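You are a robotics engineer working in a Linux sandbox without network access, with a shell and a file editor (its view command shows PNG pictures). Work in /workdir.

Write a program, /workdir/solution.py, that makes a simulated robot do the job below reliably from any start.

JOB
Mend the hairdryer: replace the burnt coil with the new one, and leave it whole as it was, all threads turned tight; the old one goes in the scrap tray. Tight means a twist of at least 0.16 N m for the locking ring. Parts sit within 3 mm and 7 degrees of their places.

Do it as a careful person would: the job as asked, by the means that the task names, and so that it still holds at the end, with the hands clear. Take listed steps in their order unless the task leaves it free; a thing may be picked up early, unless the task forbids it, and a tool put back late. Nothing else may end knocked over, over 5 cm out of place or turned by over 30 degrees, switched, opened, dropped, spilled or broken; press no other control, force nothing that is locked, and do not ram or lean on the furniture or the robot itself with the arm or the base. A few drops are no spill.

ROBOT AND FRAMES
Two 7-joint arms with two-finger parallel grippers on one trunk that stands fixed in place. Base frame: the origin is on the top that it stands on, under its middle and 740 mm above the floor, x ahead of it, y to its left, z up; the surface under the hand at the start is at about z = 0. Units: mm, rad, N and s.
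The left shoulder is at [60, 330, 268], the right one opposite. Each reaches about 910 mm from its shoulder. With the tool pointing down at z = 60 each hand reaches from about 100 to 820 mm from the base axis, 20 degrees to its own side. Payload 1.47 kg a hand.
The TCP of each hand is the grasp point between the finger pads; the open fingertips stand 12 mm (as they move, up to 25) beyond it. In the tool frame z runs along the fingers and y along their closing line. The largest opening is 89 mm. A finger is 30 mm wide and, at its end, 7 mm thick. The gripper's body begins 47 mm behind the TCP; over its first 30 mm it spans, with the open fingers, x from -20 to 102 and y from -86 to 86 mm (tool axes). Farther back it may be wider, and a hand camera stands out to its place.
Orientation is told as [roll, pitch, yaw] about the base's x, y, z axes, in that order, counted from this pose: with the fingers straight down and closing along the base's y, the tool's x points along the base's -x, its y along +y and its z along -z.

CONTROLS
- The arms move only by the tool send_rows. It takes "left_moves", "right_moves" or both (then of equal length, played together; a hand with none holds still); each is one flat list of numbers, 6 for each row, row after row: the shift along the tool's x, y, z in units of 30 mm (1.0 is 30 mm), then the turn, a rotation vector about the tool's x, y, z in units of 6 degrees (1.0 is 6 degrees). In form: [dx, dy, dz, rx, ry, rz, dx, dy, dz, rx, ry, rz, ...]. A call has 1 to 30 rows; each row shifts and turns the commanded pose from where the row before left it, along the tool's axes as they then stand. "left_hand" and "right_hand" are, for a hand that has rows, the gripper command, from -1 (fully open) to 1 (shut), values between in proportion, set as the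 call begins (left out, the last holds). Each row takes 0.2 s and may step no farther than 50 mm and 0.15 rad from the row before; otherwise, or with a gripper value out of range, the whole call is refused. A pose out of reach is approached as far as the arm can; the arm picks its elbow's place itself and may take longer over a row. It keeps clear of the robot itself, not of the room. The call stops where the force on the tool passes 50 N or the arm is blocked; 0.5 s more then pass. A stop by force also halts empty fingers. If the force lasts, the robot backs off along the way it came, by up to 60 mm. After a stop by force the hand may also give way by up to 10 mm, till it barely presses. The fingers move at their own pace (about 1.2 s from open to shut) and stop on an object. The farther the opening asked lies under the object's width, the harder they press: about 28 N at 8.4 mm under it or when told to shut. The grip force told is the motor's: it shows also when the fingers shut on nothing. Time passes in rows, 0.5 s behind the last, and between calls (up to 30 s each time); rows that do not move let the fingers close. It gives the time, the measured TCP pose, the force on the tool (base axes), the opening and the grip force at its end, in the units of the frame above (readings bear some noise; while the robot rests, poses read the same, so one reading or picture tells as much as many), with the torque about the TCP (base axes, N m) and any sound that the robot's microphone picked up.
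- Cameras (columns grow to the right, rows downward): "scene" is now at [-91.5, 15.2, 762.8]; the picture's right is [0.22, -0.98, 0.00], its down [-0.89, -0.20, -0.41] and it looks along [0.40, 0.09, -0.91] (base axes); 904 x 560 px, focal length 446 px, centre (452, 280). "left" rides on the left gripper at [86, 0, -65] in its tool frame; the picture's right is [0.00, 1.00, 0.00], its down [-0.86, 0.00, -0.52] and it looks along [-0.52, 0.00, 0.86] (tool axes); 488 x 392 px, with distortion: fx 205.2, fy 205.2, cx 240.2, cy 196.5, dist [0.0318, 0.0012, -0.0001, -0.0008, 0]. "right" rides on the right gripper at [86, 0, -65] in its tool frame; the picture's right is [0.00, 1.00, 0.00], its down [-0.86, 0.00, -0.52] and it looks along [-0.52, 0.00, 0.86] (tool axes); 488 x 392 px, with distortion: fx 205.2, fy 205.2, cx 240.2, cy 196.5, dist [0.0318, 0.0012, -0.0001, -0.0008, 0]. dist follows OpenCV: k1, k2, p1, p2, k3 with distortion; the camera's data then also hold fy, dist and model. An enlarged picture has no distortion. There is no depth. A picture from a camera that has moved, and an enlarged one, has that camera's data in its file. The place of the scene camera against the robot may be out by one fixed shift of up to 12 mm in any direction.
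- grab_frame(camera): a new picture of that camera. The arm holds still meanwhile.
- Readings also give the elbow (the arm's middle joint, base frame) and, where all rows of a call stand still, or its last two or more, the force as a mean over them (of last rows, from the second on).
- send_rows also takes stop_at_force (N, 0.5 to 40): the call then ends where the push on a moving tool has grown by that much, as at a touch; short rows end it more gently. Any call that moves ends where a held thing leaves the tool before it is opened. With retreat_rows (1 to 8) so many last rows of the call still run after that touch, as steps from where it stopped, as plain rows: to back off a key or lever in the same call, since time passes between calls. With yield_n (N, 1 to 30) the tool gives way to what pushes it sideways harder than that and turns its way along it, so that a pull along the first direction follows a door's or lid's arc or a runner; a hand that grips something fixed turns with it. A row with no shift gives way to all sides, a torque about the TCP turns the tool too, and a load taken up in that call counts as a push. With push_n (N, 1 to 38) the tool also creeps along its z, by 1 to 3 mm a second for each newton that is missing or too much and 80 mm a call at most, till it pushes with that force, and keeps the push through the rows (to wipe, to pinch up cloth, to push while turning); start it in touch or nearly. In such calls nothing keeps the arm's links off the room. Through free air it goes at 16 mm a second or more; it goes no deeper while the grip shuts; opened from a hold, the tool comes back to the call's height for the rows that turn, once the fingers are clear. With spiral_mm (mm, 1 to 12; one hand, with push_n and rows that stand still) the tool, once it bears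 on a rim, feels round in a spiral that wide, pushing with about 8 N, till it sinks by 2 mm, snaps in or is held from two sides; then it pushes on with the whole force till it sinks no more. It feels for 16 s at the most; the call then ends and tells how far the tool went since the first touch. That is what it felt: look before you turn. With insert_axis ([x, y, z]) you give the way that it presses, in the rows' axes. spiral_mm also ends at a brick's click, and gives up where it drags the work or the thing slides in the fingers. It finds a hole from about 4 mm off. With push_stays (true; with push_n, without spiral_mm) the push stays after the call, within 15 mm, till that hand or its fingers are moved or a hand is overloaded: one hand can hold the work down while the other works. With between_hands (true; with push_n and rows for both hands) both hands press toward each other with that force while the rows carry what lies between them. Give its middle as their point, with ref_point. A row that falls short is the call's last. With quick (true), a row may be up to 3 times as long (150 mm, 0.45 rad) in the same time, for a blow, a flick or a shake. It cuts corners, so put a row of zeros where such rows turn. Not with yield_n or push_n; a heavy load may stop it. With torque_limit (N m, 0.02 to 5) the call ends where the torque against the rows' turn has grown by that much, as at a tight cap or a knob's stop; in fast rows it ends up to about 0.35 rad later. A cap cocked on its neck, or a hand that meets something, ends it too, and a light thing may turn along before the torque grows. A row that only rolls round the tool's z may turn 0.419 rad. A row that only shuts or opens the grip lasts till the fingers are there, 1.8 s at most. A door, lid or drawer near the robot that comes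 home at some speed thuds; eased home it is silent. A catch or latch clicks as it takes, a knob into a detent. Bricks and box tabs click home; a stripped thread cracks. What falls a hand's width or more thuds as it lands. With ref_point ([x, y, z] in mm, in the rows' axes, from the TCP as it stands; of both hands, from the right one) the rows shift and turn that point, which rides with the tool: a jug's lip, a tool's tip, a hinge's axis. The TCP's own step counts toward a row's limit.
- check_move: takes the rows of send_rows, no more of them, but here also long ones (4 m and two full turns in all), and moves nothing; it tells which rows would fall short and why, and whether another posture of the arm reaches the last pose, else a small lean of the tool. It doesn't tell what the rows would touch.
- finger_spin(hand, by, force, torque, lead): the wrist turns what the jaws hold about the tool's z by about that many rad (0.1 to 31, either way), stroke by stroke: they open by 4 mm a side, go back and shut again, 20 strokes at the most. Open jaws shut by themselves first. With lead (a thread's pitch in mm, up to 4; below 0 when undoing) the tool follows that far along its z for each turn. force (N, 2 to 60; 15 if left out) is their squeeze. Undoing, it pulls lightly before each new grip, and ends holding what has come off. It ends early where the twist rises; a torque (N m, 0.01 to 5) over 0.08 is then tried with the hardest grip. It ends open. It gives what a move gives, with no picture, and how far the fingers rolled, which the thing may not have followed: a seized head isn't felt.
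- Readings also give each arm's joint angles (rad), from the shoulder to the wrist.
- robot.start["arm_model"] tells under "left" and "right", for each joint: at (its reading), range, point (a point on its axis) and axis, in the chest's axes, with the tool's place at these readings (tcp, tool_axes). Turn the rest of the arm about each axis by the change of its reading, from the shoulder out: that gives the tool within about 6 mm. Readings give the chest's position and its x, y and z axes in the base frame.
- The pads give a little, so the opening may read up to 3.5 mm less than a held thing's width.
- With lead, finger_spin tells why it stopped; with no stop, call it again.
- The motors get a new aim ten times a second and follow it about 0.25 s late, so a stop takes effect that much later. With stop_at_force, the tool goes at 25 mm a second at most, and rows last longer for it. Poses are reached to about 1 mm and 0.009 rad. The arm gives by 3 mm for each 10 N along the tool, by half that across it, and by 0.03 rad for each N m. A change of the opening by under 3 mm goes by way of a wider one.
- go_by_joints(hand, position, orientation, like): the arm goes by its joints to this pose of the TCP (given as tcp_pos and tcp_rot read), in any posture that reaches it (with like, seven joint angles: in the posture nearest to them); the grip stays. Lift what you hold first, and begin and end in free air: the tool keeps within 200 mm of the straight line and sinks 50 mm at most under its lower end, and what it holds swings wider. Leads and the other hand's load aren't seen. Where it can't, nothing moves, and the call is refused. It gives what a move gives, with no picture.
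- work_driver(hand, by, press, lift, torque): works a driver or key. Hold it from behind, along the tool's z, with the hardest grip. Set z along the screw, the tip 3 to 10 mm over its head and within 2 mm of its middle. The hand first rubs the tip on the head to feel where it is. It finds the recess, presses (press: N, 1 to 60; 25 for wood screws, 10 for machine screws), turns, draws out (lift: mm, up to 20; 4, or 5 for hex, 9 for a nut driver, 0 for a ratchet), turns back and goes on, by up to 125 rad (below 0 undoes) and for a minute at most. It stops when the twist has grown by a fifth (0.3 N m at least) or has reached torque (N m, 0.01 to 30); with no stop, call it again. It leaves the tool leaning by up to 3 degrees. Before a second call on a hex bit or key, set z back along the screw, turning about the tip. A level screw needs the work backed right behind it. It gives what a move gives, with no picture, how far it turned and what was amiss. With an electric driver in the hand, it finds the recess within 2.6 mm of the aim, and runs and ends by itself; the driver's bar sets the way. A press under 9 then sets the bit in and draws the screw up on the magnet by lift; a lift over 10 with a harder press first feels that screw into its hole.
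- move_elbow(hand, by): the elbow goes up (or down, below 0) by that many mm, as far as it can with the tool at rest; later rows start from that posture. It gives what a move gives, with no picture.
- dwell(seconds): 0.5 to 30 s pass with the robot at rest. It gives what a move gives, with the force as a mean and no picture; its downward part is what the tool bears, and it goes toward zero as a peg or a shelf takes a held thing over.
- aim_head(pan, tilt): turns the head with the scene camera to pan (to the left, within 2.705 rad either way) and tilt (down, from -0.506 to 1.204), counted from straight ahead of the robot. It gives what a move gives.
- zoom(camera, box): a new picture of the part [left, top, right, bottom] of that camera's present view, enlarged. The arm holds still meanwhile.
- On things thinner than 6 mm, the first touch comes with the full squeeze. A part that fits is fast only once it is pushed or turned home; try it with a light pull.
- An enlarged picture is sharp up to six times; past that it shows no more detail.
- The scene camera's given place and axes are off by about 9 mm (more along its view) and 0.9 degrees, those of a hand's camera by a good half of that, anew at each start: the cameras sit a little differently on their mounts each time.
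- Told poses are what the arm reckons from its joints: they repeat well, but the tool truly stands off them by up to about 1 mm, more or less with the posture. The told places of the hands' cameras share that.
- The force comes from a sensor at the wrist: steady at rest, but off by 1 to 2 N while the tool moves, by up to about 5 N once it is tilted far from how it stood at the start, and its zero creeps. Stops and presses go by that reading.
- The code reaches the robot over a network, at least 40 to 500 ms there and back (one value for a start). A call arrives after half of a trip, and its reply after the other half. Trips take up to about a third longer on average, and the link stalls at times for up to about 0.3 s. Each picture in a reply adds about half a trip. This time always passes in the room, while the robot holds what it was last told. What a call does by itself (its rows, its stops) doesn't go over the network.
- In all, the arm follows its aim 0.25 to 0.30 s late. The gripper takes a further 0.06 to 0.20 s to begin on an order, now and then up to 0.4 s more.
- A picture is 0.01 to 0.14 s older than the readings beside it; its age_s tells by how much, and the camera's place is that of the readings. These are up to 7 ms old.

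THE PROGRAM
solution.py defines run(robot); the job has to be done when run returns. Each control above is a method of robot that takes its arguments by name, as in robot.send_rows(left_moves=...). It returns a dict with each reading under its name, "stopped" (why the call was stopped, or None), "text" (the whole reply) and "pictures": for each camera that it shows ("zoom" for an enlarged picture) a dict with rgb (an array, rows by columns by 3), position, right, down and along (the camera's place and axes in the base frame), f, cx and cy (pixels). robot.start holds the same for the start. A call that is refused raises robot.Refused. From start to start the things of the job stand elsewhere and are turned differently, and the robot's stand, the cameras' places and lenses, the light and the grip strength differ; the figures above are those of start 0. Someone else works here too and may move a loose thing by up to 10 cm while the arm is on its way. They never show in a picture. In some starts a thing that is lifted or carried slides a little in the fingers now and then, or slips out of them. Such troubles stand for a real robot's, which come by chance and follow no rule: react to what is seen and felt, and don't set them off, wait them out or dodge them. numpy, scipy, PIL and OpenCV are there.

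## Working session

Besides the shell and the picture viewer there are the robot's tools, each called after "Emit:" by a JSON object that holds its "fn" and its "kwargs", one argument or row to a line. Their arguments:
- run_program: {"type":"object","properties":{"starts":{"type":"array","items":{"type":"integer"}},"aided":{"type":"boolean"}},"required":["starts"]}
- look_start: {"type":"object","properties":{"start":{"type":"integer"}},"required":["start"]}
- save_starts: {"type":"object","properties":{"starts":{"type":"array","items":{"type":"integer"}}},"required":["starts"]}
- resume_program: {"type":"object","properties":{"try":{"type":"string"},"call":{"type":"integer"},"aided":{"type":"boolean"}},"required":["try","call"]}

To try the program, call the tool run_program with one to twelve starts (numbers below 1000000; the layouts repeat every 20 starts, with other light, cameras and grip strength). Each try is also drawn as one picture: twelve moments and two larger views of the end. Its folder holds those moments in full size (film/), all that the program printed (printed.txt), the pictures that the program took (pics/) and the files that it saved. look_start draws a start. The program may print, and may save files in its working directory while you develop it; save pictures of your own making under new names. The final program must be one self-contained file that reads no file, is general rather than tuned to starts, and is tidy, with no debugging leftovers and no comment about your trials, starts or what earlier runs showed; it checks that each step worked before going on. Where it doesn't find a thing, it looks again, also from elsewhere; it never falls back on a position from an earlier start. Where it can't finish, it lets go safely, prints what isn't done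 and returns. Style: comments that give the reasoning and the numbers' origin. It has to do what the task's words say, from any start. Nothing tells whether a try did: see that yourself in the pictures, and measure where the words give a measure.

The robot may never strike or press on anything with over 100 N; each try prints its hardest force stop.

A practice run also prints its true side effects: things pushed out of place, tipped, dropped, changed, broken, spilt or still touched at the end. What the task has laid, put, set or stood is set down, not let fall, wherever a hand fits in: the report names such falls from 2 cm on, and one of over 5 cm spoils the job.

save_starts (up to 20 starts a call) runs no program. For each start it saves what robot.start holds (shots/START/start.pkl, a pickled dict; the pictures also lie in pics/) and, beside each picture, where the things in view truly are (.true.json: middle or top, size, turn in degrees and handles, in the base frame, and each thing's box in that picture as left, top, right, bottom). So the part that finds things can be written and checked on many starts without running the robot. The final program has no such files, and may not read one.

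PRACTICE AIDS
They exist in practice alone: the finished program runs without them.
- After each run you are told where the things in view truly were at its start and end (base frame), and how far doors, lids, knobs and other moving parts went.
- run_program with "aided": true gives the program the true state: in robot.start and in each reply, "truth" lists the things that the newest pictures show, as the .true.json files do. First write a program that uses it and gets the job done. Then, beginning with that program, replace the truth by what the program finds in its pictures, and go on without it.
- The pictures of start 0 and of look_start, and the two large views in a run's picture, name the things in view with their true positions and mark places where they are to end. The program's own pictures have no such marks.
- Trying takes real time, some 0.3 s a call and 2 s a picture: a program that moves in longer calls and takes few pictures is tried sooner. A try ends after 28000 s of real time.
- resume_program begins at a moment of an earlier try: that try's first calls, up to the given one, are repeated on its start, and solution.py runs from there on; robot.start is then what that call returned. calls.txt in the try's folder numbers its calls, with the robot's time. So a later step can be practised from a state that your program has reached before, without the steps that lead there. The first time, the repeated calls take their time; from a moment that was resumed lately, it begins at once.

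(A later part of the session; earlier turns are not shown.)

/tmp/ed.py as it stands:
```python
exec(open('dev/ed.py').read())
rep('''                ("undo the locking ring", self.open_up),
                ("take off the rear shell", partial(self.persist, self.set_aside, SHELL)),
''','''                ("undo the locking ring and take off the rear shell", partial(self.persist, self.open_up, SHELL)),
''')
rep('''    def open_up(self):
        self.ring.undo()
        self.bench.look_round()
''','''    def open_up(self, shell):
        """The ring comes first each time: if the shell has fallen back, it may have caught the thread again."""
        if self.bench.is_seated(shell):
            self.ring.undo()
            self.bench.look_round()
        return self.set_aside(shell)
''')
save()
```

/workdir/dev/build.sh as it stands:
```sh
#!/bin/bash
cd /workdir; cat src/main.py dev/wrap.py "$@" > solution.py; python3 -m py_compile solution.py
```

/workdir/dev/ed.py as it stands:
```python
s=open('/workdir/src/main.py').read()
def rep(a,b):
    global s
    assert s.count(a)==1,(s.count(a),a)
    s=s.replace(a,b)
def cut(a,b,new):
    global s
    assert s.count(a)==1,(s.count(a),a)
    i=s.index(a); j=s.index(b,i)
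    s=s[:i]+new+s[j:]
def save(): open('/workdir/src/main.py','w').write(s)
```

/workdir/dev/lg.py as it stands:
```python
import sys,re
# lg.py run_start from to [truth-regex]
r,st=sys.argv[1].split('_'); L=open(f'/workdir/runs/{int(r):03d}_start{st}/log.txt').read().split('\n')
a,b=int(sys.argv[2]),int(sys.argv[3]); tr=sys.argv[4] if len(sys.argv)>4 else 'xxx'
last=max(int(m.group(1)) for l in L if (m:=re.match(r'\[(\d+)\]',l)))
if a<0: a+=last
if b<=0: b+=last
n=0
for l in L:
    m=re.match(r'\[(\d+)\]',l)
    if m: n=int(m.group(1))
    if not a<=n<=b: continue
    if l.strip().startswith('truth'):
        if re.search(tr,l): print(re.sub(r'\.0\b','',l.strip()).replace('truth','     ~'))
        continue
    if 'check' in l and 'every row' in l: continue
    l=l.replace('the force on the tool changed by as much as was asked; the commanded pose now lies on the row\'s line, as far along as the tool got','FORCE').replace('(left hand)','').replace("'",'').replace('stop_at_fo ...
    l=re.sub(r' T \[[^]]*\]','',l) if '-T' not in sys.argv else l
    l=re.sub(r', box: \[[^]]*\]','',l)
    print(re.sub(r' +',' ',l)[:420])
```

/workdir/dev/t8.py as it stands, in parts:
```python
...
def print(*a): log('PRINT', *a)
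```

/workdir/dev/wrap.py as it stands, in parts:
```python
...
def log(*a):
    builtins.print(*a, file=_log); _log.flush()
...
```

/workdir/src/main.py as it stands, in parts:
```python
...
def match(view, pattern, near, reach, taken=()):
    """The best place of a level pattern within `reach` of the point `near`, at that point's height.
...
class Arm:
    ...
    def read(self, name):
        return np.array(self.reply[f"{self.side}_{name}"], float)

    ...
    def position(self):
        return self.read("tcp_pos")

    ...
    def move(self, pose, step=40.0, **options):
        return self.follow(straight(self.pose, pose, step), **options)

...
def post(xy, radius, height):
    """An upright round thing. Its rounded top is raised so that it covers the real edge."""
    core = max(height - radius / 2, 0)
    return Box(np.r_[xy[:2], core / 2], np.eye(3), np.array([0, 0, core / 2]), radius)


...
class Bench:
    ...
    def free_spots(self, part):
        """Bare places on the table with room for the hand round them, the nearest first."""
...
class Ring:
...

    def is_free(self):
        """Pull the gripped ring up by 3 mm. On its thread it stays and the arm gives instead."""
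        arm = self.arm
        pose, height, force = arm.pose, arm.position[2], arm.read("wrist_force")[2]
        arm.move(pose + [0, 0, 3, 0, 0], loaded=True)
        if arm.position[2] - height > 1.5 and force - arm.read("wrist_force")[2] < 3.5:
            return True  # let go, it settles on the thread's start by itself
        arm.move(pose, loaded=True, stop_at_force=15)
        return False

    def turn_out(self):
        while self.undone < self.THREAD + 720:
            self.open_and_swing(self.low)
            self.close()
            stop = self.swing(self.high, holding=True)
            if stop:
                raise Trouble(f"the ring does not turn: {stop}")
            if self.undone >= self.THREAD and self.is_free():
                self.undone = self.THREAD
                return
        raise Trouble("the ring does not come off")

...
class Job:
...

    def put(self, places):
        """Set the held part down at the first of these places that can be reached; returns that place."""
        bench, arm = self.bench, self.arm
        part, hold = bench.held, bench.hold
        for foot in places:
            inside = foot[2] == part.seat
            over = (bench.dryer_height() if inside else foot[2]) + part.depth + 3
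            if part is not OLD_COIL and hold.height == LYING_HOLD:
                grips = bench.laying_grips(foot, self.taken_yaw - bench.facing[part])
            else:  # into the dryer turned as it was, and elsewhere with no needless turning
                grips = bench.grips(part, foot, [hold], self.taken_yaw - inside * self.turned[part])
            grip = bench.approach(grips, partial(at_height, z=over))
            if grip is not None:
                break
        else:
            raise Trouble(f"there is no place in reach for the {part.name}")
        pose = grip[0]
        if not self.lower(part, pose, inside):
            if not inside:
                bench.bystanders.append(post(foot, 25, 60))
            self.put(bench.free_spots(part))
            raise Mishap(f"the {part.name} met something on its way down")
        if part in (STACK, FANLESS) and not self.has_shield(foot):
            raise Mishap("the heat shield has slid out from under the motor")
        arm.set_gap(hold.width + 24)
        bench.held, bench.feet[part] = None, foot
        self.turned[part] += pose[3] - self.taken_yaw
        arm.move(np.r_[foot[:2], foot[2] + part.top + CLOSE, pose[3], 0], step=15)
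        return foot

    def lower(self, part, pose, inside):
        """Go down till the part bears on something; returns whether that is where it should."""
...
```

```bash
cd /workdir && python3 dev/lg.py 063_229 76 96 | cut -c1-330; grep -n "^#86\|^86" -A3 runs/063_start229/log.txt | cut -c1-900 | head -20
```

```text
[76] open_and_swing/swing/send_rows n=13 t=156.2 [356.3 176.5 88.2] [ 0.6 -52. -159.3] F [-0.3, -0.4, 0.6] gap 73.6 0.1 
[77] close/set_gap/send_rows n=1 {g: -0.26} t=158.1 [356.5 176.2 87.8] [ 0.5 -52.1 -159.3] F [-0.3, -0.3, 0.8] gap 61.2 16.6 
[78] turn_out/swing/send_rows n=13 t=161.3 [348.1 179.8 88.8] [ -0.3 -52.2 -68.4] F [3.4, -3.9, -0.7] gap 61.2 16.6 
[79] turn_out/is_free/send_rows n=1 t=162.3 [347.4 181. 90.3] [ -0.4 -52.1 -68.4] F [2.5, -1.4, -0.8] gap 61.2 16.0 
[80] turn_out/is_free/send_rows n=1 {saf: 15} t=163.1 [347.6 180.7 88.8] [ -0.2 -52. -68.7] F [2.1, 0.9, 0.3] gap 61.2 16.1 
[81] open_and_swing/set_gap/send_rows n=1 {g: -0.66} t=164.3 [346.5 180.4 87.8] [ -0.2 -52. -68.7] F [-0.3, -0.8, -0.5] gap 73.6 0.0 
[82] open_and_swing/swing/send_rows n=13 t=167.5 [356.7 176.3 88.3] [ 0.2 -52. -159. ] F [-0.2, -0.3, 0.8] gap 73.6 0.0 
[83] close/set_gap/send_rows n=1 {g: -0.26} t=169.4 [356.7 176.3 88.2] [ 0.2 -52. -159. ] F [-0.3, 0.0, 1.0] gap 61.2 16.0 
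[84] turn_out/swing/send_rows n=13 t=172.6 [348.1 179.7 89.1] [ -0.4 -52. -68.2] F [3.7, -3.8, -0.2] gap 61.2 16.8 
[85] turn_out/is_free/send_rows n=1 t=173.4 [346.5 181.1 90.6] [ -0.7 -51.7 -68.2] F [-0.4, -0.7, -0.7] gap 61.2 16.7 
[86] turn_out/is_free/send_rows n=1 {saf: 15} t=174.3 [348. 179.5 90.2] [ -0.4 -52.1 -68.3] F [-0.4, -0.4, -0.5] gap 60.4 15.5 STOP stopped in row 1 : the force on the tool passed its limit at 50 N (the readings are from after the stop); the commanded pose is now the measured one 
[87] open_and_swing/set_gap/send_rows n=1 {g: -0.66} t=175.3 [348. 180.3 90.2] [ -0.3 -52.1 -68.3] F [-0.3, -0.4, -0.2] gap 74.0 0.0 
[88] open_and_swing/swing/send_rows n=13 t=178.6 [356.1 176.6 89.4] [ 0.2 -51.8 -158.9] F [-0.1, -0.1, 0.7] gap 74.0 0.0 
[89] close/set_gap/send_rows n=1 {g: -0.26} t=180.5 [356.1 176.3 89.4] [ 0.2 -51.8 -158.9] F [-0.3, -0.5, 0.9] gap 60.4 16.5 
[90] turn_out/swing/send_rows n=13 t=183.7 [348.3 179.7 89.7] [ 0.3 -52.1 -69.1] F [1.9, -4.0, 1.5] gap 60.4 16.1 
[91] turn_out/is_free/send_rows n=1 t=184.5 [348.3 179.6 91.5] [ 0. -52.1 -68.8] F [3.0, -4.6, -0.6] gap 60.4 16.7 
[92] open_and_swing/set_gap/send_rows n=1 {g: -0.66} t=186.1 [348.3 179.6 91.1] [ -0.1 -52.1 -68.6] F [-0.3, -0.7, -0.6] gap 74.0 0.1 
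[93] open_and_swing/swing/send_rows n=7 t=188.1 [352.5 180.3 89. ] [ -0.2 -52. -114.1] F [-0.2, -0.6, 0.2] gap 74.0 0.0 
[94] undo/leave/send_rows n=6 t=189.9 [394.4 273.9 168.9] [ -0.1 -51.8 -113.8] F [-0.2, -0.6, -0.1] gap 74.0 0.1 
[95] undo/leave/send_rows n=7 t=192.1 [349.4 172.9 219.1] [ 0.1 0.4 -114.1] F [-0.5, 0.2, -0.2] gap 74.0 0.1 
```

```bash
cd /workdir && cat dev/lg.py && cat dev/wrap.py | head -60 && head -c 1500 runs/063_start229/log.txt
```

```text
import sys,re
# lg.py run_start from to [truth-regex]
r,st=sys.argv[1].split('_'); L=open(f'/workdir/runs/{int(r):03d}_start{st}/log.txt').read().split('\n')
a,b=int(sys.argv[2]),int(sys.argv[3]); tr=sys.argv[4] if len(sys.argv)>4 else 'xxx'
last=max(int(m.group(1)) for l in L if (m:=re.match(r'\[(\d+)\]',l)))
if a<0: a+=last
if b<=0: b+=last
n=0
for l in L:
    m=re.match(r'\[(\d+)\]',l)
    if m: n=int(m.group(1))
    if not a<=n<=b: continue
    if l.strip().startswith('truth'):
        if re.search(tr,l): print(re.sub(r'\.0\b','',l.strip()).replace('truth','     ~'))
        continue
    if 'check' in l and 'every row' in l: continue
    l=l.replace('the force on the tool changed by as much as was asked; the commanded pose now lies on the row\'s line, as far along as the tool got','FORCE').replace('(left hand)','').replace("'",'').replace('stop_at_force','saf').replace('left_hand','g').replace('camera: ','')
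    l=re.sub(r' T \[[^]]*\]','',l) if '-T' not in sys.argv else l
    l=re.sub(r', box: \[[^]]*\]','',l)
    print(re.sub(r' +',' ',l)[:420])


# ---- development wrapper (not part of the final file)
import builtins, traceback, sys, time as _time
np.set_printoptions(precision=2, suppress=True, linewidth=200)
_log = open('log.txt', 'w')
def log(*a):
    builtins.print(*a, file=_log); _log.flush()
class Spy:
    def __init__(s, r):
        s._r = r; s.start = r.start; s.Refused = r.Refused; s.n = 0
    def __getattr__(s, name):
        f = getattr(s._r, name)
        def call(**kw):
            who = [fr.name for fr in traceback.extract_stack()[:-1] if fr.name not in ('call', 'follow', 'move', 'run', 'mend', '<genexpr>', 'persist', 'carry', '<module>', 'wrapped', '_run', '<lambda>', '_run_code', '_run_module_as_main', 'run_path', '_run_module_code')][-3:]
            try: r = f(**kw)
            except Exception as e:
                log('REFUSED', name, who, e); raise
            s.n += 1
            o = {k: v for k, v in kw.items() if not k.endswith('_moves')}
            if name == 'check_move':
                log(f'[{s.n}] check', '/'.join(who), r['text'][:160].replace('\n', ' | '))
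            elif name in ('zoom', 'grab_frame'):
                log(f'[{s.n}] {name}', '/'.join(who), o)
                for t in r.get('truth', []) or []:
                    if t['name'] not in ('leaflet', 'jam pot', 'scrap'): log('        truth', t['name'], t.get('centre'), t.get('size'), 'yaw', t.get('yaw'), 'tilt', t.get('tilt'), t.get('foot_top_z'))
            else:
                n = len(kw.get('left_moves', kw.get('right_moves', []))) // 6
                ex = [l for l in r['text'].split('\n') if not l.startswith(('left_', 'right_', 'clock', 'chest', 'head', 'stops so', 'left joints', 'right joints', 'stopped in'))]
                log(f"[{s.n}] {'/'.join(who)} n={n}", {k: (round(v, 2) if isinstance(v, float) else v) for k, v in o.items()} or '', f"t={r['clock']}", np.array(r['left_tcp_pos']), np.degrees(r['left_tcp_rot']).round(1), 'F', r['left_wrist_force'], 'T', r['left_ft_torque'], 'gap', r['left_finger_gap'], r['left_grasp_force'], 'STOP ' + str(r['stopped'])[:200] if r['stopped'] else '', ' | '.join(ex)[:600])
            return r
        return call
def _trace(name):
    f = globals()[name]
    def wrapped(*a, **k):
        h = f(*a, **k)
        if traceback.extract_stack()[-2].name not in ('<genexpr>',): log('      ', name, next((k for k, v in globals().items() if v is a[1]), 'other'), f'{h.score:.2f}', h.point, h.angle)
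        return h
    globals()[name] = wrapped
_trace('match'); _trace('match_by_size')
def print(*a):
    log('PRINT', *a); builtins.print(*a)
_run = run
def run(robot):
    try: _run(Spy(robot))
    except Exception:
        log(traceback.format_exc()); raise
[1] _test/survey/send_rows n=1  t=0.9 [384.1 259.3 291.9] [0.  0.  0.1] F [-0.2, 0.0, -0.1] T [0.0, -0.04, 0.0] gap 88.8 0.1  
[2] _test/survey/send_rows n=6  t=2.9 [384.1 259.2 291.9] [0.  0.  0.1] F [-0.3, 0.1, 0.1] T [-0.02, -0.04, 0.0] gap 88.8 0.1  
[3] _test/survey/send_rows n=2  t=3.9 [383.9 259.7 350.1] [ 0.  -0.1  0.1] F [0.3, 0.0, 0.3] T [0.01, 0.05, -0.01] gap 88.8 0.0  
[4] _test/survey/send_rows n=30  t=10.5 [370.5 400.5 349.9] [   0.    0. -135.] F [-0.2, 0.1, 0.3] T [-0.02, -0.04, -0.01] gap 88.8 0.0  
[5] check travel/go/can_follow every row is in reach
[6] travel/go/send_rows n=1  t=11.3 [370.3 400.5 349.8] [   0.     0.  -135.1] F [0.0, 0.2, 0.0] T [-0.03, -0.01, 0.0] gap 88.8 0.1  
[7] _test/survey/head_looks n=0 {'pan': 0.22, 'tilt': 1.15} t=12.7 [370.4 400.5 349.8] [   0.     0.  -135.1] F [-0.1, 0.1, 0.0] T [-0.01, -0.02, 0.0] gap 88.8 0.0  
[8] grab_frame survey/head_looks/picture {'camera': 'scene'}
        truth coil [375.0, -10.0, 27.0] [41.0, 41.0, 54.0] yaw 11.0 tilt 0 [0.0, 54.0]
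        truth rear shell [350.0, 173.0, 114.0] [54.0, 54.0, 78.0] yaw -135.0 tilt 0 [75.0, 153.0]
        truth locking ring [350.0, 173.0, 74.0] [62.0, 62.0, 17.0] yaw -135.0 tilt 0 [65.0, 82.0]
[9] zoom survey/find_dryer/zoom {'camera': 'scene', 'box': [322, 146, 553, 289]}
        truth coil [375.0, -10.0, 27.0] [41.0, 41.0, 54.0] yaw 11.0 tilt 0 [0.0, 54.0]
        truth rear shell [350.0, 173.0, 114.0] [54.0, 54.0, 78.0] yaw -135.0 tilt 0 [75.0, 153.0]
        truth 
```

```bash
cd /workdir && cat > dev/e16.py <<'EOF'
import re,glob,numpy as np
rows=[]
for f in sorted(glob.glob('/workdir/runs/0[3-6]*/log.txt')):
    L=[l for l in open(f) if re.match(r'\[\d+\]',l) and ' F [' in l]
    def P(l):
        m=re.search(r't=[\d.]+ \[([^]]*)\] \[([^]]*)\] F \[([^]]*)\]',l)
        return np.array(m.group(1).split(),float),np.array(m.group(3).split(','),float)
    k=0
    for i,l in enumerate(L):
        if 'is_free' in l and 'stop_at_force' not in l:
            p0,f0=P(L[i-1]);p1,f1=P(l)
            back='is_free' in L[i+1]
            k+=1
            rows.append((f.split('/')[3],k,round(p1[2]-p0[2],1),round(f0[2]-f1[2],1),back,round(p0[2],1),'STOP' in L[i+1] and L[i+1].split('STOP')[1][:70]))
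print(len(rows))
for r in sorted(rows,key=lambda r:r[3]):
    if r[4] or r[2]<1.9 or r[3]>2: print(r)
a=np.array([(r[2],r[3]) for r in rows if not r[4]]);print(len(a),np.percentile(a,[0,5,50,95,100],axis=0))
EOF
python3 dev/e16.py
```

```text
166
('048_start72', 3, np.float64(1.1), np.float64(-0.4), True, np.float64(88.0), False)
('063_start229', 1, np.float64(1.5), np.float64(0.1), True, np.float64(88.8), False)
('063_start229', 2, np.float64(1.5), np.float64(0.5), True, np.float64(89.1), ' stopped in row 1 (left hand): the force on the tool passed its limit ')
('048_start72', 4, np.float64(0.7), np.float64(0.7), True, np.float64(87.9), False)
('048_start72', 2, np.float64(0.9), np.float64(0.9), True, np.float64(88.5), False)
('063_start229', 3, np.float64(1.8), np.float64(2.1), False, np.float64(89.7), False)
('049_start37', 1, np.float64(3.1), np.float64(2.2), False, np.float64(88.4), False)
('062_start229', 1, np.float64(2.2), np.float64(2.3), False, np.float64(88.7), False)
('048_start80', 1, np.float64(3.0), np.float64(2.4), False, np.float64(88.2), False)
('062_start221', 2, np.float64(1.9), np.float64(2.8), False, np.float64(88.8), False)
('045_start11', 1, np.float64(1.9), np.float64(3.0), False, np.float64(89.2), False)
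('047_start2', 1, np.float64(1.7), np.float64(3.0), False, np.float64(89.1), False)
('032_start4', 1, np.float64(2.0), np.float64(3.1), False, np.float64(89.1), False)
('058_start206', 2, np.float64(2.9), np.float64(3.1), False, np.float64(88.8), False)
('045_start2', 2, np.float64(2.2), np.float64(3.2), False, np.float64(88.6), False)
('032_start0', 1, np.float64(1.7), np.float64(3.6), True, np.float64(89.0), False)
('037_start6', 1, np.float64(1.9), np.float64(4.0), True, np.float64(89.0), False)
('039_start66', 1, np.float64(1.6), np.float64(4.4), True, np.float64(89.2), False)
('062_start231', 1, np.float64(1.7), np.float64(4.4), True, np.float64(89.1), False)
('058_start203', 1, np.float64(2.0), np.float64(4.5), True, np.float64(88.9), False)
('053_start90', 1, np.float64(2.9), np.float64(4.6), True, np.float64(88.5), False)
('053_start88', 1, np.float64(1.4), np.float64(5.3), True, np.float64(88.8), False)
('062_start222', 1, np.float64(0.0), np.float64(5.7), True, np.float64(88.7), False)
('037_start8', 1, np.float64(0.0), np.float64(5.9), True, np.float64(89.0), False)
('038_start56', 1, np.float64(0.0), np.float64(5.9), True, np.float64(88.7), False)
('045_start9', 1, np.float64(0.1), np.float64(6.2), True, np.float64(88.1), False)
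('037_start3', 1, np.float64(0.0), np.float64(6.4), True, np.float64(88.6), False)
('062_start223', 1, np.float64(0.0), np.float64(6.4), True, np.float64(88.9), False)
('062_start226', 2, np.float64(1.8), np.float64(6.6), True, np.float64(88.9), False)
('062_start226', 1, np.float64(0.0), np.float64(8.1), True, np.float64(88.7), False)
('032_start2', 1, np.float64(0.0), np.float64(8.5), True, np.float64(89.0), False)
('040_start3', 1, np.float64(0.0), np.float64(8.7), True, np.float64(88.9), False)
('038_start48', 1, np.float64(0.1), np.float64(8.8), True, np.float64(88.2), False)
('048_start76', 1, np.float64(0.0), np.float64(8.8), True, np.float64(88.1), False)
('063_start221', 1, np.float64(0.1), np.float64(8.9), True, np.float64(88.4), False)
('039_start63', 1, np.float64(0.0), np.float64(9.1), True, np.float64(88.2), False)
('045_start8', 1, np.float64(0.1), np.float64(9.2), True, np.float64(88.5), False)
('046_start7', 1, np.float64(0.1), np.float64(9.2), True, np.float64(88.4), False)
('039_start58', 1, np.float64(0.1), np.float64(9.3), True, np.float64(88.6), False)
('040_start8', 1, np.float64(0.0), np.float64(9.3), True, np.float64(89.2), False)
('045_start18', 1, np.float64(0.1), np.float64(9.3), True, np.float64(88.1), False)
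('048_start71', 1, np.float64(0.1), np.float64(9.3), True, np.float64(88.2), False)
('058_start206', 1, np.float64(0.0), np.float64(9.4), True, np.float64(88.5), False)
('053_start83', 1, np.float64(0.0), np.float64(9.5), True, np.float64(88.2), False)
('053_start82', 1, np.float64(0.1), np.float64(9.7), True, np.float64(88.5), False)
('045_start2', 1, np.float64(0.1), np.float64(9.8), True, np.float64(88.9), False)
('063_start236', 1, np.float64(0.0), np.float64(10.0), True, np.float64(88.9), False)
('040_start9', 1, np.float64(0.1), np.float64(10.4), True, np.float64(88.7), False)
('053_start87', 1, np.float64(0.0), np.float64(10.4), True, np.float64(89.0), False)
('039_start59', 1, np.float64(0.1), np.float64(10.6), True, np.float64(88.0), False)
('062_start221', 1, np.float64(0.1), np.float64(10.7), True, np.float64(88.0), False)
('048_start72', 1, np.float64(0.0), np.float64(10.8), True, np.float64(88.5), False)
('038_start52', 1, np.float64(0.0), np.float64(10.9), True, np.float64(88.9), False)
('049_start40', 1, np.float64(0.1), np.float64(10.9), True, np.float64(88.6), False)
('048_start69', 1, np.float64(0.1), np.float64(11.2), True, np.float64(88.4), False)
('032_start20', 1, np.float64(0.1), np.float64(11.3), True, np.float64(88.7), False)
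('053_start84', 1, np.float64(0.0), np.float64(11.3), True, np.float64(88.5), False)
('038_start40', 1, np.float64(0.0), np.float64(11.9), True, np.float64(89.0), False)
('062_start232', 1, np.float64(0.1), np.float64(13.9), True, np.float64(88.6), False)
117 [[ 1.7  -0.4 ]
 [ 1.9  -0.12]
 [ 2.8   0.7 ]
 [ 3.5   2.48]
 [ 3.8   3.2 ]]
```

```bash
cd /workdir && cat > /tmp/p.py <<'EOF'
exec(open('dev/ed.py').read())
cut('    def is_free(self):','    def turn_out(self):','''    def is_free(self):
        """Pull the gripped ring up by 3 mm. On its thread it stays, and the arm gives under 6 N or more.
        Let go afterward, a free ring settles on the thread's start by itself."""
        arm = self.arm
        height, force = arm.position[2], arm.read("wrist_force")[2]
        arm.move(arm.pose + [0, 0, 3, 0, 0], loaded=True)
        return arm.position[2] - height > 0.5 and force - arm.read("wrist_force")[2] < 5

''')
rep('''    def put(self, places):
        """Set the held part down at the first of these places that can be reached; returns that place."""''',
'''    def put(self, places, last_try=False):
        """Set the held part down at the first of these places that can be reached; returns that place."""''')
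rep('''        if not self.lower(part, pose, inside):
            if not inside:
                bench.bystanders.append(post(foot, 25, 60))
            self.put(bench.free_spots(part))
''','''        if not self.lower(part, pose, inside) and not last_try:
            if not inside:
                bench.bystanders.append(post(foot, 25, 60))
            self.put(bench.free_spots(part), last_try=not inside)  # stopped twice, it just hangs low in the jaws
''')
save()
EOF
python3 /tmp/p.py && awk 'length>115{print FILENAME": "FNR": "length}' src/main.py; bash dev/build.sh; cat dev/t8.py; cat dev/t15.py
```

```text
# ---- test: let the carried stack fall on purpose somewhere on its way, and see the program recover
class Dropper:
    """Opens the jaws for a moment once the held part has gone a given distance."""
    def __init__(s, r):
        s._r = r; s.start = r.start; s.Refused = r.Refused; s.job = None; s.left = None; s.wide = 3; s.lifted = False
    def __getattr__(s, name): return getattr(s._r, name)
    def send_rows(s, **kw):
        if s.left is not None and s.job.bench.held and 'left_hand' not in kw and 'push_n' not in kw:
            m = kw['left_moves']; pos, axes = s.job.arm.aim
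            for k in range(0, len(m), 6):
                pos = pos + axes @ m[k:k + 3] * 30; axes = axes @ rotation(np.radians(np.array(m[k + 3:k + 6]) * 6))
                s.left -= np.linalg.norm(m[k:k + 3]) * 30
                if s.left < 0:
                    s.left = None
                    r = s._r.send_rows(**{**kw, 'left_moves': m[:k + 6]})
                    if r['stopped']: return r
                    arm = s.job.arm
                    log('TEST drop', s.job.bench.held.name, 'at', pos.round(), 'wide', s.wide)
                    s._r.send_rows(left_moves=[0.] * 6, left_hand=1 - 2 * (arm.gap + s.wide) / 89)
                    r = s._r.send_rows(left_moves=[0.] * 6, left_hand=1 - 2 * arm.gap_asked / 89)
                    log('TEST   gap', r['left_finger_gap'])
                    if r['left_finger_gap'] < arm.gap_asked + 3: return {**r, 'stopped': 'the held thing left the tool'}
                    return s._r.send_rows(**{**kw, 'left_moves': m[k + 6:]}) if m[k + 6:] else r
        return s._r.send_rows(**kw)
def _state(robot, names=('heat shield', 'fan motor', 'fan wheel')):
    T = {t['name']: t for c in ('scene', 'left') for t in robot._r._r.grab_frame(camera=c).get('truth', [])}
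    return ' '.join(f"{k[-6:]}{[round(v) for v in T[k]['centre']]}t{T[k]['tilt']}" for k in names if k in T)
def _test(robot):
    job = robot.job = Job(robot); bench, arm = job.bench, job.arm
    for name, step in job.steps()[:5]: step()
    rng = np.random.default_rng(int(robot.start['pictures']['scene']['rgb'].sum()) % 9973)
    recover = job.recover
    def told(whole):
        log('TEST   fell', _state(robot)); recover(whole)
        log('TEST   found', [(p.name, bench.feet[p].round().tolist(), p in bench.toppled) for p in bench.parts_of(whole)], _state(robot))
    job.recover = told
    for k in range(ROUNDS):
        work = job.fit if k % 2 == 0 else job.set_aside
        if work == job.set_aside:
            for p in bench.parts_of(STACK): del bench.feet[p]
            bench.feet[STACK] = np.r_[bench.axis, 49]
        whole = STACK in bench.feet
        robot.left = rng.uniform(15, 330) if whole else None; robot.wide = rng.choice(WIDE)
        log('TEST', k, work.__name__, robot.left)
        t = arm.reply['clock']
        try: job.persist(work, STACK)
        finally: log('TEST   ->', round(arm.reply['clock'] - t), 's', _state(robot))
ROUNDS, WIDE = 5, [3]
def run(robot):
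    try: _test(Dropper(Spy(robot)))
    except Exception:
        log(traceback.format_exc()); builtins.print(traceback.format_exc()[-150:])
def print(*a): log('PRINT', *a)


# ---- test: let the shell fall somewhere on its way
def _test(robot):
    job = robot.job = Job(robot); bench, arm = job.bench, job.arm
    bench.survey()
    rng = np.random.default_rng(int(robot.start['pictures']['scene']['rgb'].sum()) % 9973)
    recover = job.recover
    N = ('rear shell', 'locking ring', 'fan wheel', 'fan motor')
    def told(whole):
        robot.dwell(seconds=3)
        log('TEST   fell', _state(robot, N))
        T = {t['name']: t for c in ('scene', 'left') for t in robot._r._r.grab_frame(camera=c).get('truth', [])}
        if LOOK_ONLY and 'rear shell' in T and T['rear shell']['tilt'] > 8:
            P = np.array(T['rear shell']['centre']); del bench.feet[SHELL]; bench.held = None
            next(bench.head_looks()); bench.zoom('scene', P, 160)
            for d, z in ((60, HIGH), (0, 218), (0, 170)):
                if bench.hover(P[:2] + d * heading(rng.uniform(0, 360)), z): bench.zoom('left', P, 150)
            raise Trouble('toppled')
        recover(whole)
        log('TEST   found', [(p.name, bench.feet[p].round().tolist(), p in bench.toppled) for p in bench.parts_of(whole)], _state(robot, N))
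    job.recover = told
    for k in range(ROUNDS):
        work = job.fit if k % 2 else job.open_up
        robot.left = rng.uniform(170, 280) if k % 2 else rng.uniform(135, 220); robot.wide = 3
        log('TEST', k, work.__name__, robot.left)
        t = arm.reply['clock']
        try: job.persist(work, SHELL)
        finally: log('TEST   ->', round(arm.reply['clock'] - t), 's', _state(robot, N))
    job.close_up(); log('TEST done', _state(robot, N))
ROUNDS, LOOK_ONLY = 4, False
```

Emit:
{"fn": "run_program", "kwargs": {
  "starts": [220,1038,1052,1054,1013,1051,1018,1025,1046,1033,1031,1053]
}}

```text
start 220: the program ran to its end; ended at 599 s after 333 calls; force stops 0; side effects: none; picture: runs/064_start220/film.png
truly, at the start (base frame, mm): coil middle [162.0, 265.0, 27.0], turned -152.0 degrees; rear shell middle [315.0, 279.0, 114.0], turned -135.0 degrees; locking ring middle [315.0, 279.0, 74.0], turned -135.0 degrees; scrap top [150.0, 32.0, 4.0], turned 53.0 degrees; leaflet middle [438.0, -40.0, 133.0], turned -127.0 degrees; jam pot middle [350.0, 583.0, 18.0], turned -149.0 degrees; scrap tray middle [150.0, 32.0, 15.0], turned 53.0 degrees
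truly, at the end (base frame, mm): heat shield middle [316.0, 279.0, 77.0], turned -135.0 degrees; fan motor middle [316.0, 279.0, 123.0], turned -135.0 degrees; fan wheel middle [316.0, 279.0, 138.0], turned -135.0 degrees; rear shell middle [315.0, 279.0, 114.0], turned -135.0 degrees; locking ring middle [315.0, 279.0, 74.0], turned -135.0 degrees; burnt coil middle [151.0, 30.0, 31.0], turned -135.0 degrees; scrap top [150.0, 32.0, 4.0], turned 53.0 degrees; jam pot middle [350.0, 583.0, 18.0], turned -149.0 degrees
The locking ring took a twist of 0.66 N m.
The hairdryer is mended, and the burnt coil is in the scrap tray.

start 1038: the program ran to its end; ended at 474 s after 291 calls; force stops 0; side effects: none; picture: runs/064_start1038/film.png
truly, at the start (base frame, mm): coil middle [364.0, 24.0, 27.0], turned -15.0 degrees; rear shell middle [350.0, 173.0, 114.0], turned -135.0 degrees; locking ring middle [350.0, 173.0, 74.0], turned -135.0 degrees; scrap top [131.0, -145.0, 4.0], turned -135.0 degrees; jam pot middle [385.0, 477.0, 18.0], turned -149.0 degrees; leaflet middle [640.0, 7.0, 133.0], turned -141.0 degrees; scrap tray middle [131.0, -145.0, 15.0], turned -135.0 degrees
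truly, at the end (base frame, mm): heat shield middle [350.0, 173.0, 77.0], turned -135.0 degrees; fan motor middle [350.0, 173.0, 123.0], turned -135.0 degrees; fan wheel middle [350.0, 173.0, 138.0], turned -135.0 degrees; rear shell middle [350.0, 174.0, 114.0], turned -134.0 degrees; locking ring middle [350.0, 173.0, 74.0], turned -135.0 degrees; burnt coil middle [132.0, -144.0, 31.0], turned -135.0 degrees; scrap top [131.0, -145.0, 4.0], turned -135.0 degrees; jam pot middle [385.0, 477.0, 18.0], turned -149.0 degrees
The locking ring took a twist of 0.71 N m.
The hairdryer is mended, and the burnt coil is in the scrap tray.

start 1052: the program ran to its end; ended at 638 s after 317 calls; force stops 0; side effects: none; picture: runs/064_start1052/film.png
truly, at the start (base frame, mm): coil middle [85.0, 58.0, 27.0], turned 129.0 degrees; rear shell middle [315.0, 209.0, 114.0], turned -135.0 degrees; locking ring middle [315.0, 209.0, 74.0], turned -135.0 degrees; scrap top [95.0, -110.0, 4.0], turned -135.0 degrees; leaflet middle [523.0, -37.0, 133.0], turned -148.0 degrees; jam pot middle [350.0, 513.0, 18.0], turned -149.0 degrees
truly, at the end (base frame, mm): heat shield middle [315.0, 209.0, 77.0], turned -134.0 degrees; fan motor middle [315.0, 209.0, 123.0], turned -135.0 degrees; fan wheel middle [315.0, 209.0, 138.0], turned -135.0 degrees; rear shell middle [315.0, 208.0, 114.0], turned -135.0 degrees; locking ring middle [315.0, 209.0, 74.0], turned -46.0 degrees; burnt coil middle [96.0, -110.0, 31.0], turned -135.0 degrees; scrap top [95.0, -110.0, 4.0], turned -135.0 degrees; jam pot middle [350.0, 513.0, 18.0], turned -149.0 degrees
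The locking ring took a twist of 0.66 N m.
The hairdryer is mended, and the burnt coil is in the scrap tray.

start 1054: the program ran to its end; ended at 554 s after 314 calls; force stops 0; side effects: none; picture: runs/064_start1054/film.png
truly, at the start (base frame, mm): coil middle [97.0, 65.0, 27.0], turned -53.0 degrees; rear shell middle [279.0, 173.0, 114.0], turned -135.0 degrees; locking ring middle [279.0, 173.0, 74.0], turned -135.0 degrees; scrap top [60.0, -145.0, 4.0], turned -135.0 degrees; leaflet middle [466.0, 20.0, 133.0], turned -141.0 degrees; jam pot middle [315.0, 477.0, 18.0], turned -149.0 degrees
truly, at the end (base frame, mm): heat shield middle [280.0, 174.0, 77.0], turned -136.0 degrees; fan motor middle [281.0, 174.0, 123.0], turned -136.0 degrees; fan wheel middle [280.0, 174.0, 138.0], turned -136.0 degrees; rear shell middle [280.0, 173.0, 114.0], turned -135.0 degrees; locking ring middle [279.0, 173.0, 74.0], turned -95.0 degrees; burnt coil middle [61.0, -146.0, 31.0], turned -136.0 degrees; scrap top [60.0, -145.0, 4.0], turned -135.0 degrees; jam pot middle [315.0, 477.0, 18.0], turned -149.0 degrees
The locking ring took a twist of 0.50 N m.
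The hairdryer is mended, and the burnt coil is in the scrap tray.

start 1013: the program ran to its end; ended at 588 s after 359 calls; force stops 0; side effects: none; picture: runs/064_start1013/film.png
truly, at the start (base frame, mm): coil middle [152.0, 260.0, 27.0], turned -101.0 degrees; rear shell middle [279.0, 173.0, 114.0], turned -135.0 degrees; locking ring middle [279.0, 173.0, 74.0], turned -135.0 degrees; scrap top [60.0, -145.0, 4.0], turned -135.0 degrees; leaflet middle [541.0, 58.0, 133.0], turned -131.0 degrees; jam pot middle [315.0, 477.0, 18.0], turned -149.0 degrees
truly, at the end (base frame, mm): heat shield middle [279.0, 173.0, 77.0], turned -136.0 degrees; fan motor middle [279.0, 173.0, 123.0], turned -136.0 degrees; fan wheel middle [279.0, 173.0, 138.0], turned -136.0 degrees; rear shell middle [279.0, 174.0, 114.0], turned -135.0 degrees; locking ring middle [279.0, 173.0, 74.0], turned -111.0 degrees; burnt coil middle [61.0, -144.0, 31.0], turned -135.0 degrees; scrap top [60.0, -145.0, 4.0], turned -135.0 degrees; jam pot middle [315.0, 477.0, 18.0], turned -149.0 degrees
The locking ring took a twist of 0.46 N m.
The hairdryer is mended, and the burnt coil is in the scrap tray.

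start 1051: the program ran to its end; ended at 564 s after 299 calls; force stops 0; side effects: none; picture: runs/064_start1051/film.png
truly, at the start (base frame, mm): coil middle [356.0, 107.0, 27.0], turned -141.0 degrees; rear shell middle [350.0, 244.0, 114.0], turned -135.0 degrees; locking ring middle [350.0, 244.0, 74.0], turned -135.0 degrees; scrap top [218.0, 7.0, 4.0], turned 152.0 degrees; jam pot middle [385.0, 548.0, 18.0], turned -149.0 degrees; scrap tray middle [218.0, 7.0, 15.0], turned 152.0 degrees; leaflet middle [599.0, 62.0, 133.0], turned -130.0 degrees
truly, at the end (base frame, mm): heat shield middle [351.0, 244.0, 76.0], turned -128.0 degrees; fan motor middle [350.0, 244.0, 123.0], turned -137.0 degrees; fan wheel middle [350.0, 244.0, 137.0], turned -137.0 degrees; rear shell middle [350.0, 244.0, 114.0], turned -134.0 degrees; locking ring middle [350.0, 244.0, 74.0], turned -49.0 degrees; burnt coil middle [218.0, 6.0, 31.0], turned 165.0 degrees; scrap top [218.0, 7.0, 4.0], turned 152.0 degrees; jam pot middle [385.0, 548.0, 18.0], turned -149.0 degrees
The locking ring took a twist of 0.46 N m.
The hairdryer is mended, and the burnt coil is in the scrap tray.

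start 1018: the program ran to its end; ended at 489 s after 284 calls; force stops 0; side effects: none; picture: runs/064_start1018/film.png
truly, at the start (base frame, mm): coil middle [364.0, 24.0, 27.0], turned -15.0 degrees; rear shell middle [350.0, 173.0, 114.0], turned -135.0 degrees; locking ring middle [350.0, 173.0, 74.0], turned -135.0 degrees; scrap top [131.0, -145.0, 4.0], turned -135.0 degrees; jam pot middle [385.0, 477.0, 18.0], turned -149.0 degrees; leaflet middle [640.0, 7.0, 133.0], turned -141.0 degrees; scrap tray middle [131.0, -145.0, 15.0], turned -135.0 degrees
truly, at the end (base frame, mm): heat shield middle [351.0, 172.0, 77.0], turned -135.0 degrees; fan motor middle [351.0, 172.0, 123.0], turned -135.0 degrees; fan wheel middle [351.0, 172.0, 138.0], turned -135.0 degrees; rear shell middle [350.0, 173.0, 114.0], turned -135.0 degrees; locking ring middle [350.0, 173.0, 74.0], turned -135.0 degrees; burnt coil middle [132.0, -145.0, 31.0], turned -135.0 degrees; scrap top [131.0, -145.0, 4.0], turned -135.0 degrees; jam pot middle [385.0, 477.0, 18.0], turned -149.0 degrees
The locking ring took a twist of 0.54 N m.
The hairdryer is mended, and the burnt coil is in the scrap tray.

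start 1025: the program ran to its end; ended at 586 s after 363 calls; force stops 0; side effects: none; picture: runs/064_start1025/film.png
truly, at the start (base frame, mm): coil middle [169.0, 255.0, 27.0], turned 132.0 degrees; rear shell middle [350.0, 173.0, 114.0], turned -135.0 degrees; locking ring middle [350.0, 173.0, 74.0], turned -135.0 degrees; scrap top [131.0, -145.0, 4.0], turned -135.0 degrees; jam pot middle [385.0, 477.0, 18.0], turned -149.0 degrees; leaflet middle [581.0, 79.0, 133.0], turned -142.0 degrees
truly, at the end (base frame, mm): heat shield middle [351.0, 172.0, 77.0], turned -135.0 degrees; fan motor middle [351.0, 172.0, 123.0], turned -135.0 degrees; fan wheel middle [351.0, 172.0, 138.0], turned -135.0 degrees; rear shell middle [350.0, 173.0, 114.0], turned -134.0 degrees; locking ring middle [350.0, 173.0, 74.0], turned -126.0 degrees; burnt coil middle [133.0, -147.0, 31.0], turned -135.0 degrees; scrap top [131.0, -145.0, 4.0], turned -135.0 degrees; jam pot middle [385.0, 477.0, 18.0], turned -149.0 degrees
Once more: the rear shell slipped from the fingers.
Once more: the new coil is no longer where it was.
The locking ring took a twist of 0.49 N m.
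The hairdryer is mended, and the burnt coil is in the scrap tray.

start 1046: the program ran to its end; ended at 544 s after 290 calls; force stops 0; side effects: none; picture: runs/064_start1046/film.png
truly, at the start (base frame, mm): coil middle [187.0, 110.0, 27.0], turned 132.0 degrees; rear shell middle [421.0, 244.0, 114.0], turned -135.0 degrees; locking ring middle [421.0, 244.0, 74.0], turned -135.0 degrees; scrap top [202.0, -74.0, 4.0], turned -135.0 degrees; leaflet middle [552.0, -11.0, 133.0], turned -137.0 degrees; jam pot middle [456.0, 548.0, 18.0], turned -148.0 degrees; scrap tray middle [202.0, -74.0, 15.0], turned -135.0 degrees
truly, at the end (base frame, mm): heat shield middle [421.0, 243.0, 77.0], turned -135.0 degrees; fan motor middle [421.0, 243.0, 123.0], turned -135.0 degrees; fan wheel middle [421.0, 243.0, 138.0], turned -135.0 degrees; rear shell middle [421.0, 244.0, 114.0], turned -132.0 degrees; locking ring middle [421.0, 244.0, 74.0], turned -125.0 degrees; burnt coil middle [204.0, -77.0, 31.0], turned -135.0 degrees; scrap top [202.0, -74.0, 4.0], turned -135.0 degrees; jam pot middle [456.0, 548.0, 18.0], turned -148.0 degrees
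The locking ring took a twist of 0.69 N m.
The hairdryer is mended, and the burnt coil is in the scrap tray.

start 1033: the program ran to its end; ended at 590 s after 351 calls; force stops 0; side effects: none; picture: runs/064_start1033/film.png
truly, at the start (base frame, mm): coil middle [152.0, 260.0, 27.0], turned -101.0 degrees; rear shell middle [279.0, 173.0, 114.0], turned -135.0 degrees; locking ring middle [279.0, 173.0, 74.0], turned -135.0 degrees; scrap top [60.0, -145.0, 4.0], turned -135.0 degrees; leaflet middle [541.0, 58.0, 133.0], turned -131.0 degrees; jam pot middle [315.0, 477.0, 18.0], turned -149.0 degrees
truly, at the end (base frame, mm): heat shield middle [280.0, 173.0, 77.0], turned -136.0 degrees; fan motor middle [280.0, 173.0, 123.0], turned -136.0 degrees; fan wheel middle [280.0, 173.0, 138.0], turned -136.0 degrees; rear shell middle [280.0, 173.0, 114.0], turned -135.0 degrees; locking ring middle [279.0, 173.0, 74.0], turned -99.0 degrees; burnt coil middle [62.0, -146.0, 31.0], turned -135.0 degrees; scrap top [60.0, -145.0, 4.0], turned -135.0 degrees; jam pot middle [315.0, 477.0, 18.0], turned -149.0 degrees
The locking ring took a twist of 0.64 N m.
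The hairdryer is mended, and the burnt coil is in the scrap tray.

start 1031: the program ran to its end; ended at 465 s after 289 calls; force stops 0; side effects: none; picture: runs/064_start1031/film.png
truly, at the start (base frame, mm): coil middle [356.0, 107.0, 27.0], turned -141.0 degrees; rear shell middle [350.0, 244.0, 114.0], turned -135.0 degrees; locking ring middle [350.0, 244.0, 74.0], turned -135.0 degrees; scrap top [218.0, 7.0, 4.0], turned 152.0 degrees; jam pot middle [385.0, 548.0, 18.0], turned -149.0 degrees; leaflet middle [599.0, 62.0, 133.0], turned -130.0 degrees; scrap tray middle [218.0, 7.0, 15.0], turned 152.0 degrees
truly, at the end (base frame, mm): heat shield middle [350.0, 244.0, 77.0], turned -134.0 degrees; fan motor middle [350.0, 244.0, 123.0], turned -135.0 degrees; fan wheel middle [350.0, 244.0, 138.0], turned -135.0 degrees; rear shell middle [351.0, 244.0, 114.0], turned -134.0 degrees; locking ring middle [350.0, 244.0, 74.0], turned -135.0 degrees; burnt coil middle [219.0, 6.0, 31.0], turned 165.0 degrees; scrap top [218.0, 7.0, 4.0], turned 152.0 degrees; jam pot middle [385.0, 548.0, 18.0], turned -149.0 degrees
The locking ring took a twist of 0.41 N m.
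The hairdryer is mended, and the burnt coil is in the scrap tray.

start 1053: the program ran to its end; ended at 592 s after 331 calls; force stops 0; side effects: none; picture: runs/064_start1053/film.png
truly, at the start (base frame, mm): coil middle [152.0, 260.0, 27.0], turned -101.0 degrees; rear shell middle [279.0, 173.0, 114.0], turned -135.0 degrees; locking ring middle [279.0, 173.0, 74.0], turned -135.0 degrees; scrap top [60.0, -145.0, 4.0], turned -135.0 degrees; jam pot middle [315.0, 477.0, 18.0], turned -148.0 degrees; leaflet middle [541.0, 58.0, 133.0], turned -131.0 degrees
truly, at the end (base frame, mm): heat shield middle [280.0, 173.0, 77.0], turned -136.0 degrees; fan motor middle [280.0, 173.0, 123.0], turned -136.0 degrees; fan wheel middle [280.0, 173.0, 138.0], turned -136.0 degrees; rear shell middle [280.0, 173.0, 114.0], turned -135.0 degrees; locking ring middle [279.0, 173.0, 74.0], turned -149.0 degrees; burnt coil middle [60.0, -147.0, 31.0], turned -135.0 degrees; scrap top [60.0, -145.0, 4.0], turned -135.0 degrees; jam pot middle [315.0, 477.0, 18.0], turned -148.0 degrees
The locking ring took a twist of 0.63 N m.
The hairdryer is mended, and the burnt coil is in the scrap tray.
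```

```bash
cd /workdir && cp src/main.py dev/main_v64.py && grep -n "^PRINT" runs/064_start1025/log.txt && n=$(grep -B1 "^PRINT Once more: the rear" runs/064_start1025/log.txt | grep -o "^\[[0-9]*" | tr -d '['); python3 dev/lg.py 064_1025 $((n-6)) $((n+22)) | cut -c1-260
```

```text
114:PRINT Once more: the rear shell slipped from the fingers.
230:PRINT Once more: the new coil is no longer where it was.
409:PRINT The locking ring took a twist of 0.49 N m.
412:PRINT The hairdryer is mended, and the burnt coil is in the scrap tray.
[95] line_up/approach/go n=1 t=172.9 [350.3 173.8 198.8] [ -0.3 0. 151.5] F [0.0, 0.1, 0.1] gap 74.4 0.0 
[97] zoom line_up/look_for/zoom {left}
 match GRILLE 0.85 [350.52 173.95 153. ] 0
[98] open_up/set_aside/take n=1 t=174.0 [350.6 173.8 190.4] [ 0.4 -0.1 152. ] F [0.1, -0.2, 0.0] gap 74.4 0.1 
[99] open_up/set_aside/take n=11 {saf: 5} t=176.8 [350.8 174.1 139.8] [ -0.3 -0.1 151.5] F [0.1, 0.0, 0.3] gap 74.4 0.1 
[100] set_aside/take/set_gap n=1 {g: 0.12} t=178.5 [350.7 174.2 139.9] [ 0.1 0.3 151.5] F [0.0, -0.2, 0.4] gap 48.4 23.3 
[101] open_up/set_aside/take n=22 {saf: 12} t=181.8 [350.3 174.6 194.8] [ 0.1 0.2 152. ] F [0.3, 0.1, 0.3] gap 39.2 0.1 STOP stopped in row 13 : the held thing left the tool; the commanded pose is now the measured one 
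PRINT Once more: the rear shell slipped from the fingers.
[103] find/hover/go n=2 t=182.9 [350.4 173.7 199. ] [ 0.1 0.2 152. ] F [0.2, 0.0, 0.1] gap 39.2 0.1 
[104] zoom find/look_for/zoom {left}
 match GRILLE 0.82 [350.39 173.78 153. ] 0
[105] undo/take_stance/set_gap n=1 {g: -0.71} t=184.7 [350.4 173.6 198.9] [ 0.1 0.2 151.5] F [0.3, 0.0, 0.0] gap 76.5 0.1 
[108] take_stance/travel/go n=14 t=188.3 [350.1 173.8 198.6] [ -0.2 0. -116. ] F [0.0, 0.0, 0.0] gap 76.5 0.1 
[109] open_up/undo/take_stance n=7 t=191.1 [397.8 271.7 168.5] [ 0.3 -51.8 -116.2] F [-1.0, -0.4, 2.4] gap 76.5 0.0 
[110] open_up/undo/take_stance n=3 t=193.2 [367.4 209.5 114. ] [ 0.1 -52.1 -115.8] F [-0.9, -0.6, 2.2] gap 76.5 0.1 
[111] open_up/undo/take_stance n=8 {saf: 10} t=195.4 [353.1 179.7 89.2] [ 0.1 -52.1 -115.8] F [-0.9, -0.4, 2.5] gap 76.5 0.1 
[112] turn_out/open_and_swing/swing n=7 t=197.5 [357. 176.5 88. ] [ 0.3 -52.2 -161.1] F [0.9, -0.7, 1.0] gap 76.5 0.1 
[113] turn_out/close/set_gap n=1 {g: -0.26} t=199.5 [357. 176.5 88.1] [ 0.2 -52.1 -161.1] F [0.9, -0.6, 1.4] gap 60.4 13.2 
[114] undo/turn_out/swing n=13 t=202.7 [347.6 179.9 88.1] [ 0. -52. -71.1] F [-2.2, -4.1, 2.4] gap 60.4 14.1 
[115] undo/turn_out/is_free n=1 t=204.3 [347.8 180.3 92.1] [ -0.1 -51.9 -70.9] F [-1.6, -0.5, 2.2] gap 60.4 14.0 
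[116] leave/open_and_swing/set_gap n=1 {g: -0.66} t=205.6 [347.7 180.2 92. ] [ -0.1 -51.9 -70.9] F [-1.7, -0.7, 2.4] gap 74.0 0.1 
[117] leave/open_and_swing/swing n=7 t=207.6 [352.7 180. 88.9] [ 0.1 -52. -115.9] F [-0.7, -0.5, 2.3] gap 74.0 0.0 
[118] open_up/undo/leave n=6 t=209.4 [398.3 271.9 169.1] [ 0.1 -52. -115.8] F [-0.9, -0.7, 2.5] gap 74.0 0.1 
[119] open_up/undo/leave n=7 t=211.5 [349.8 173.3 218.2] [ -0.2 0.2 -115.7] F [-0.1, 0.1, 0.1] gap 74.0 0.0 
[121] head_looks/travel/go n=12 t=214.6 [370.1 399.2 350.8] [ -0.2 -0.2 -135. ] F [0.0, -0.1, 0.2] gap 74.0 0.1 
[122] open_up/look_round/head_looks n=0 {pan: 0.22, tilt: 1.15} t=215.7 [370.1 399.1 350.7] [ -0.2 -0.1 -135. ] F [0.1, 0.1, 0.2] gap 74.0 0.0 
[123] grab_frame look_round/head_looks/picture {scene}
 match other 0.82 [524.26 159.81 0. ] 308
```

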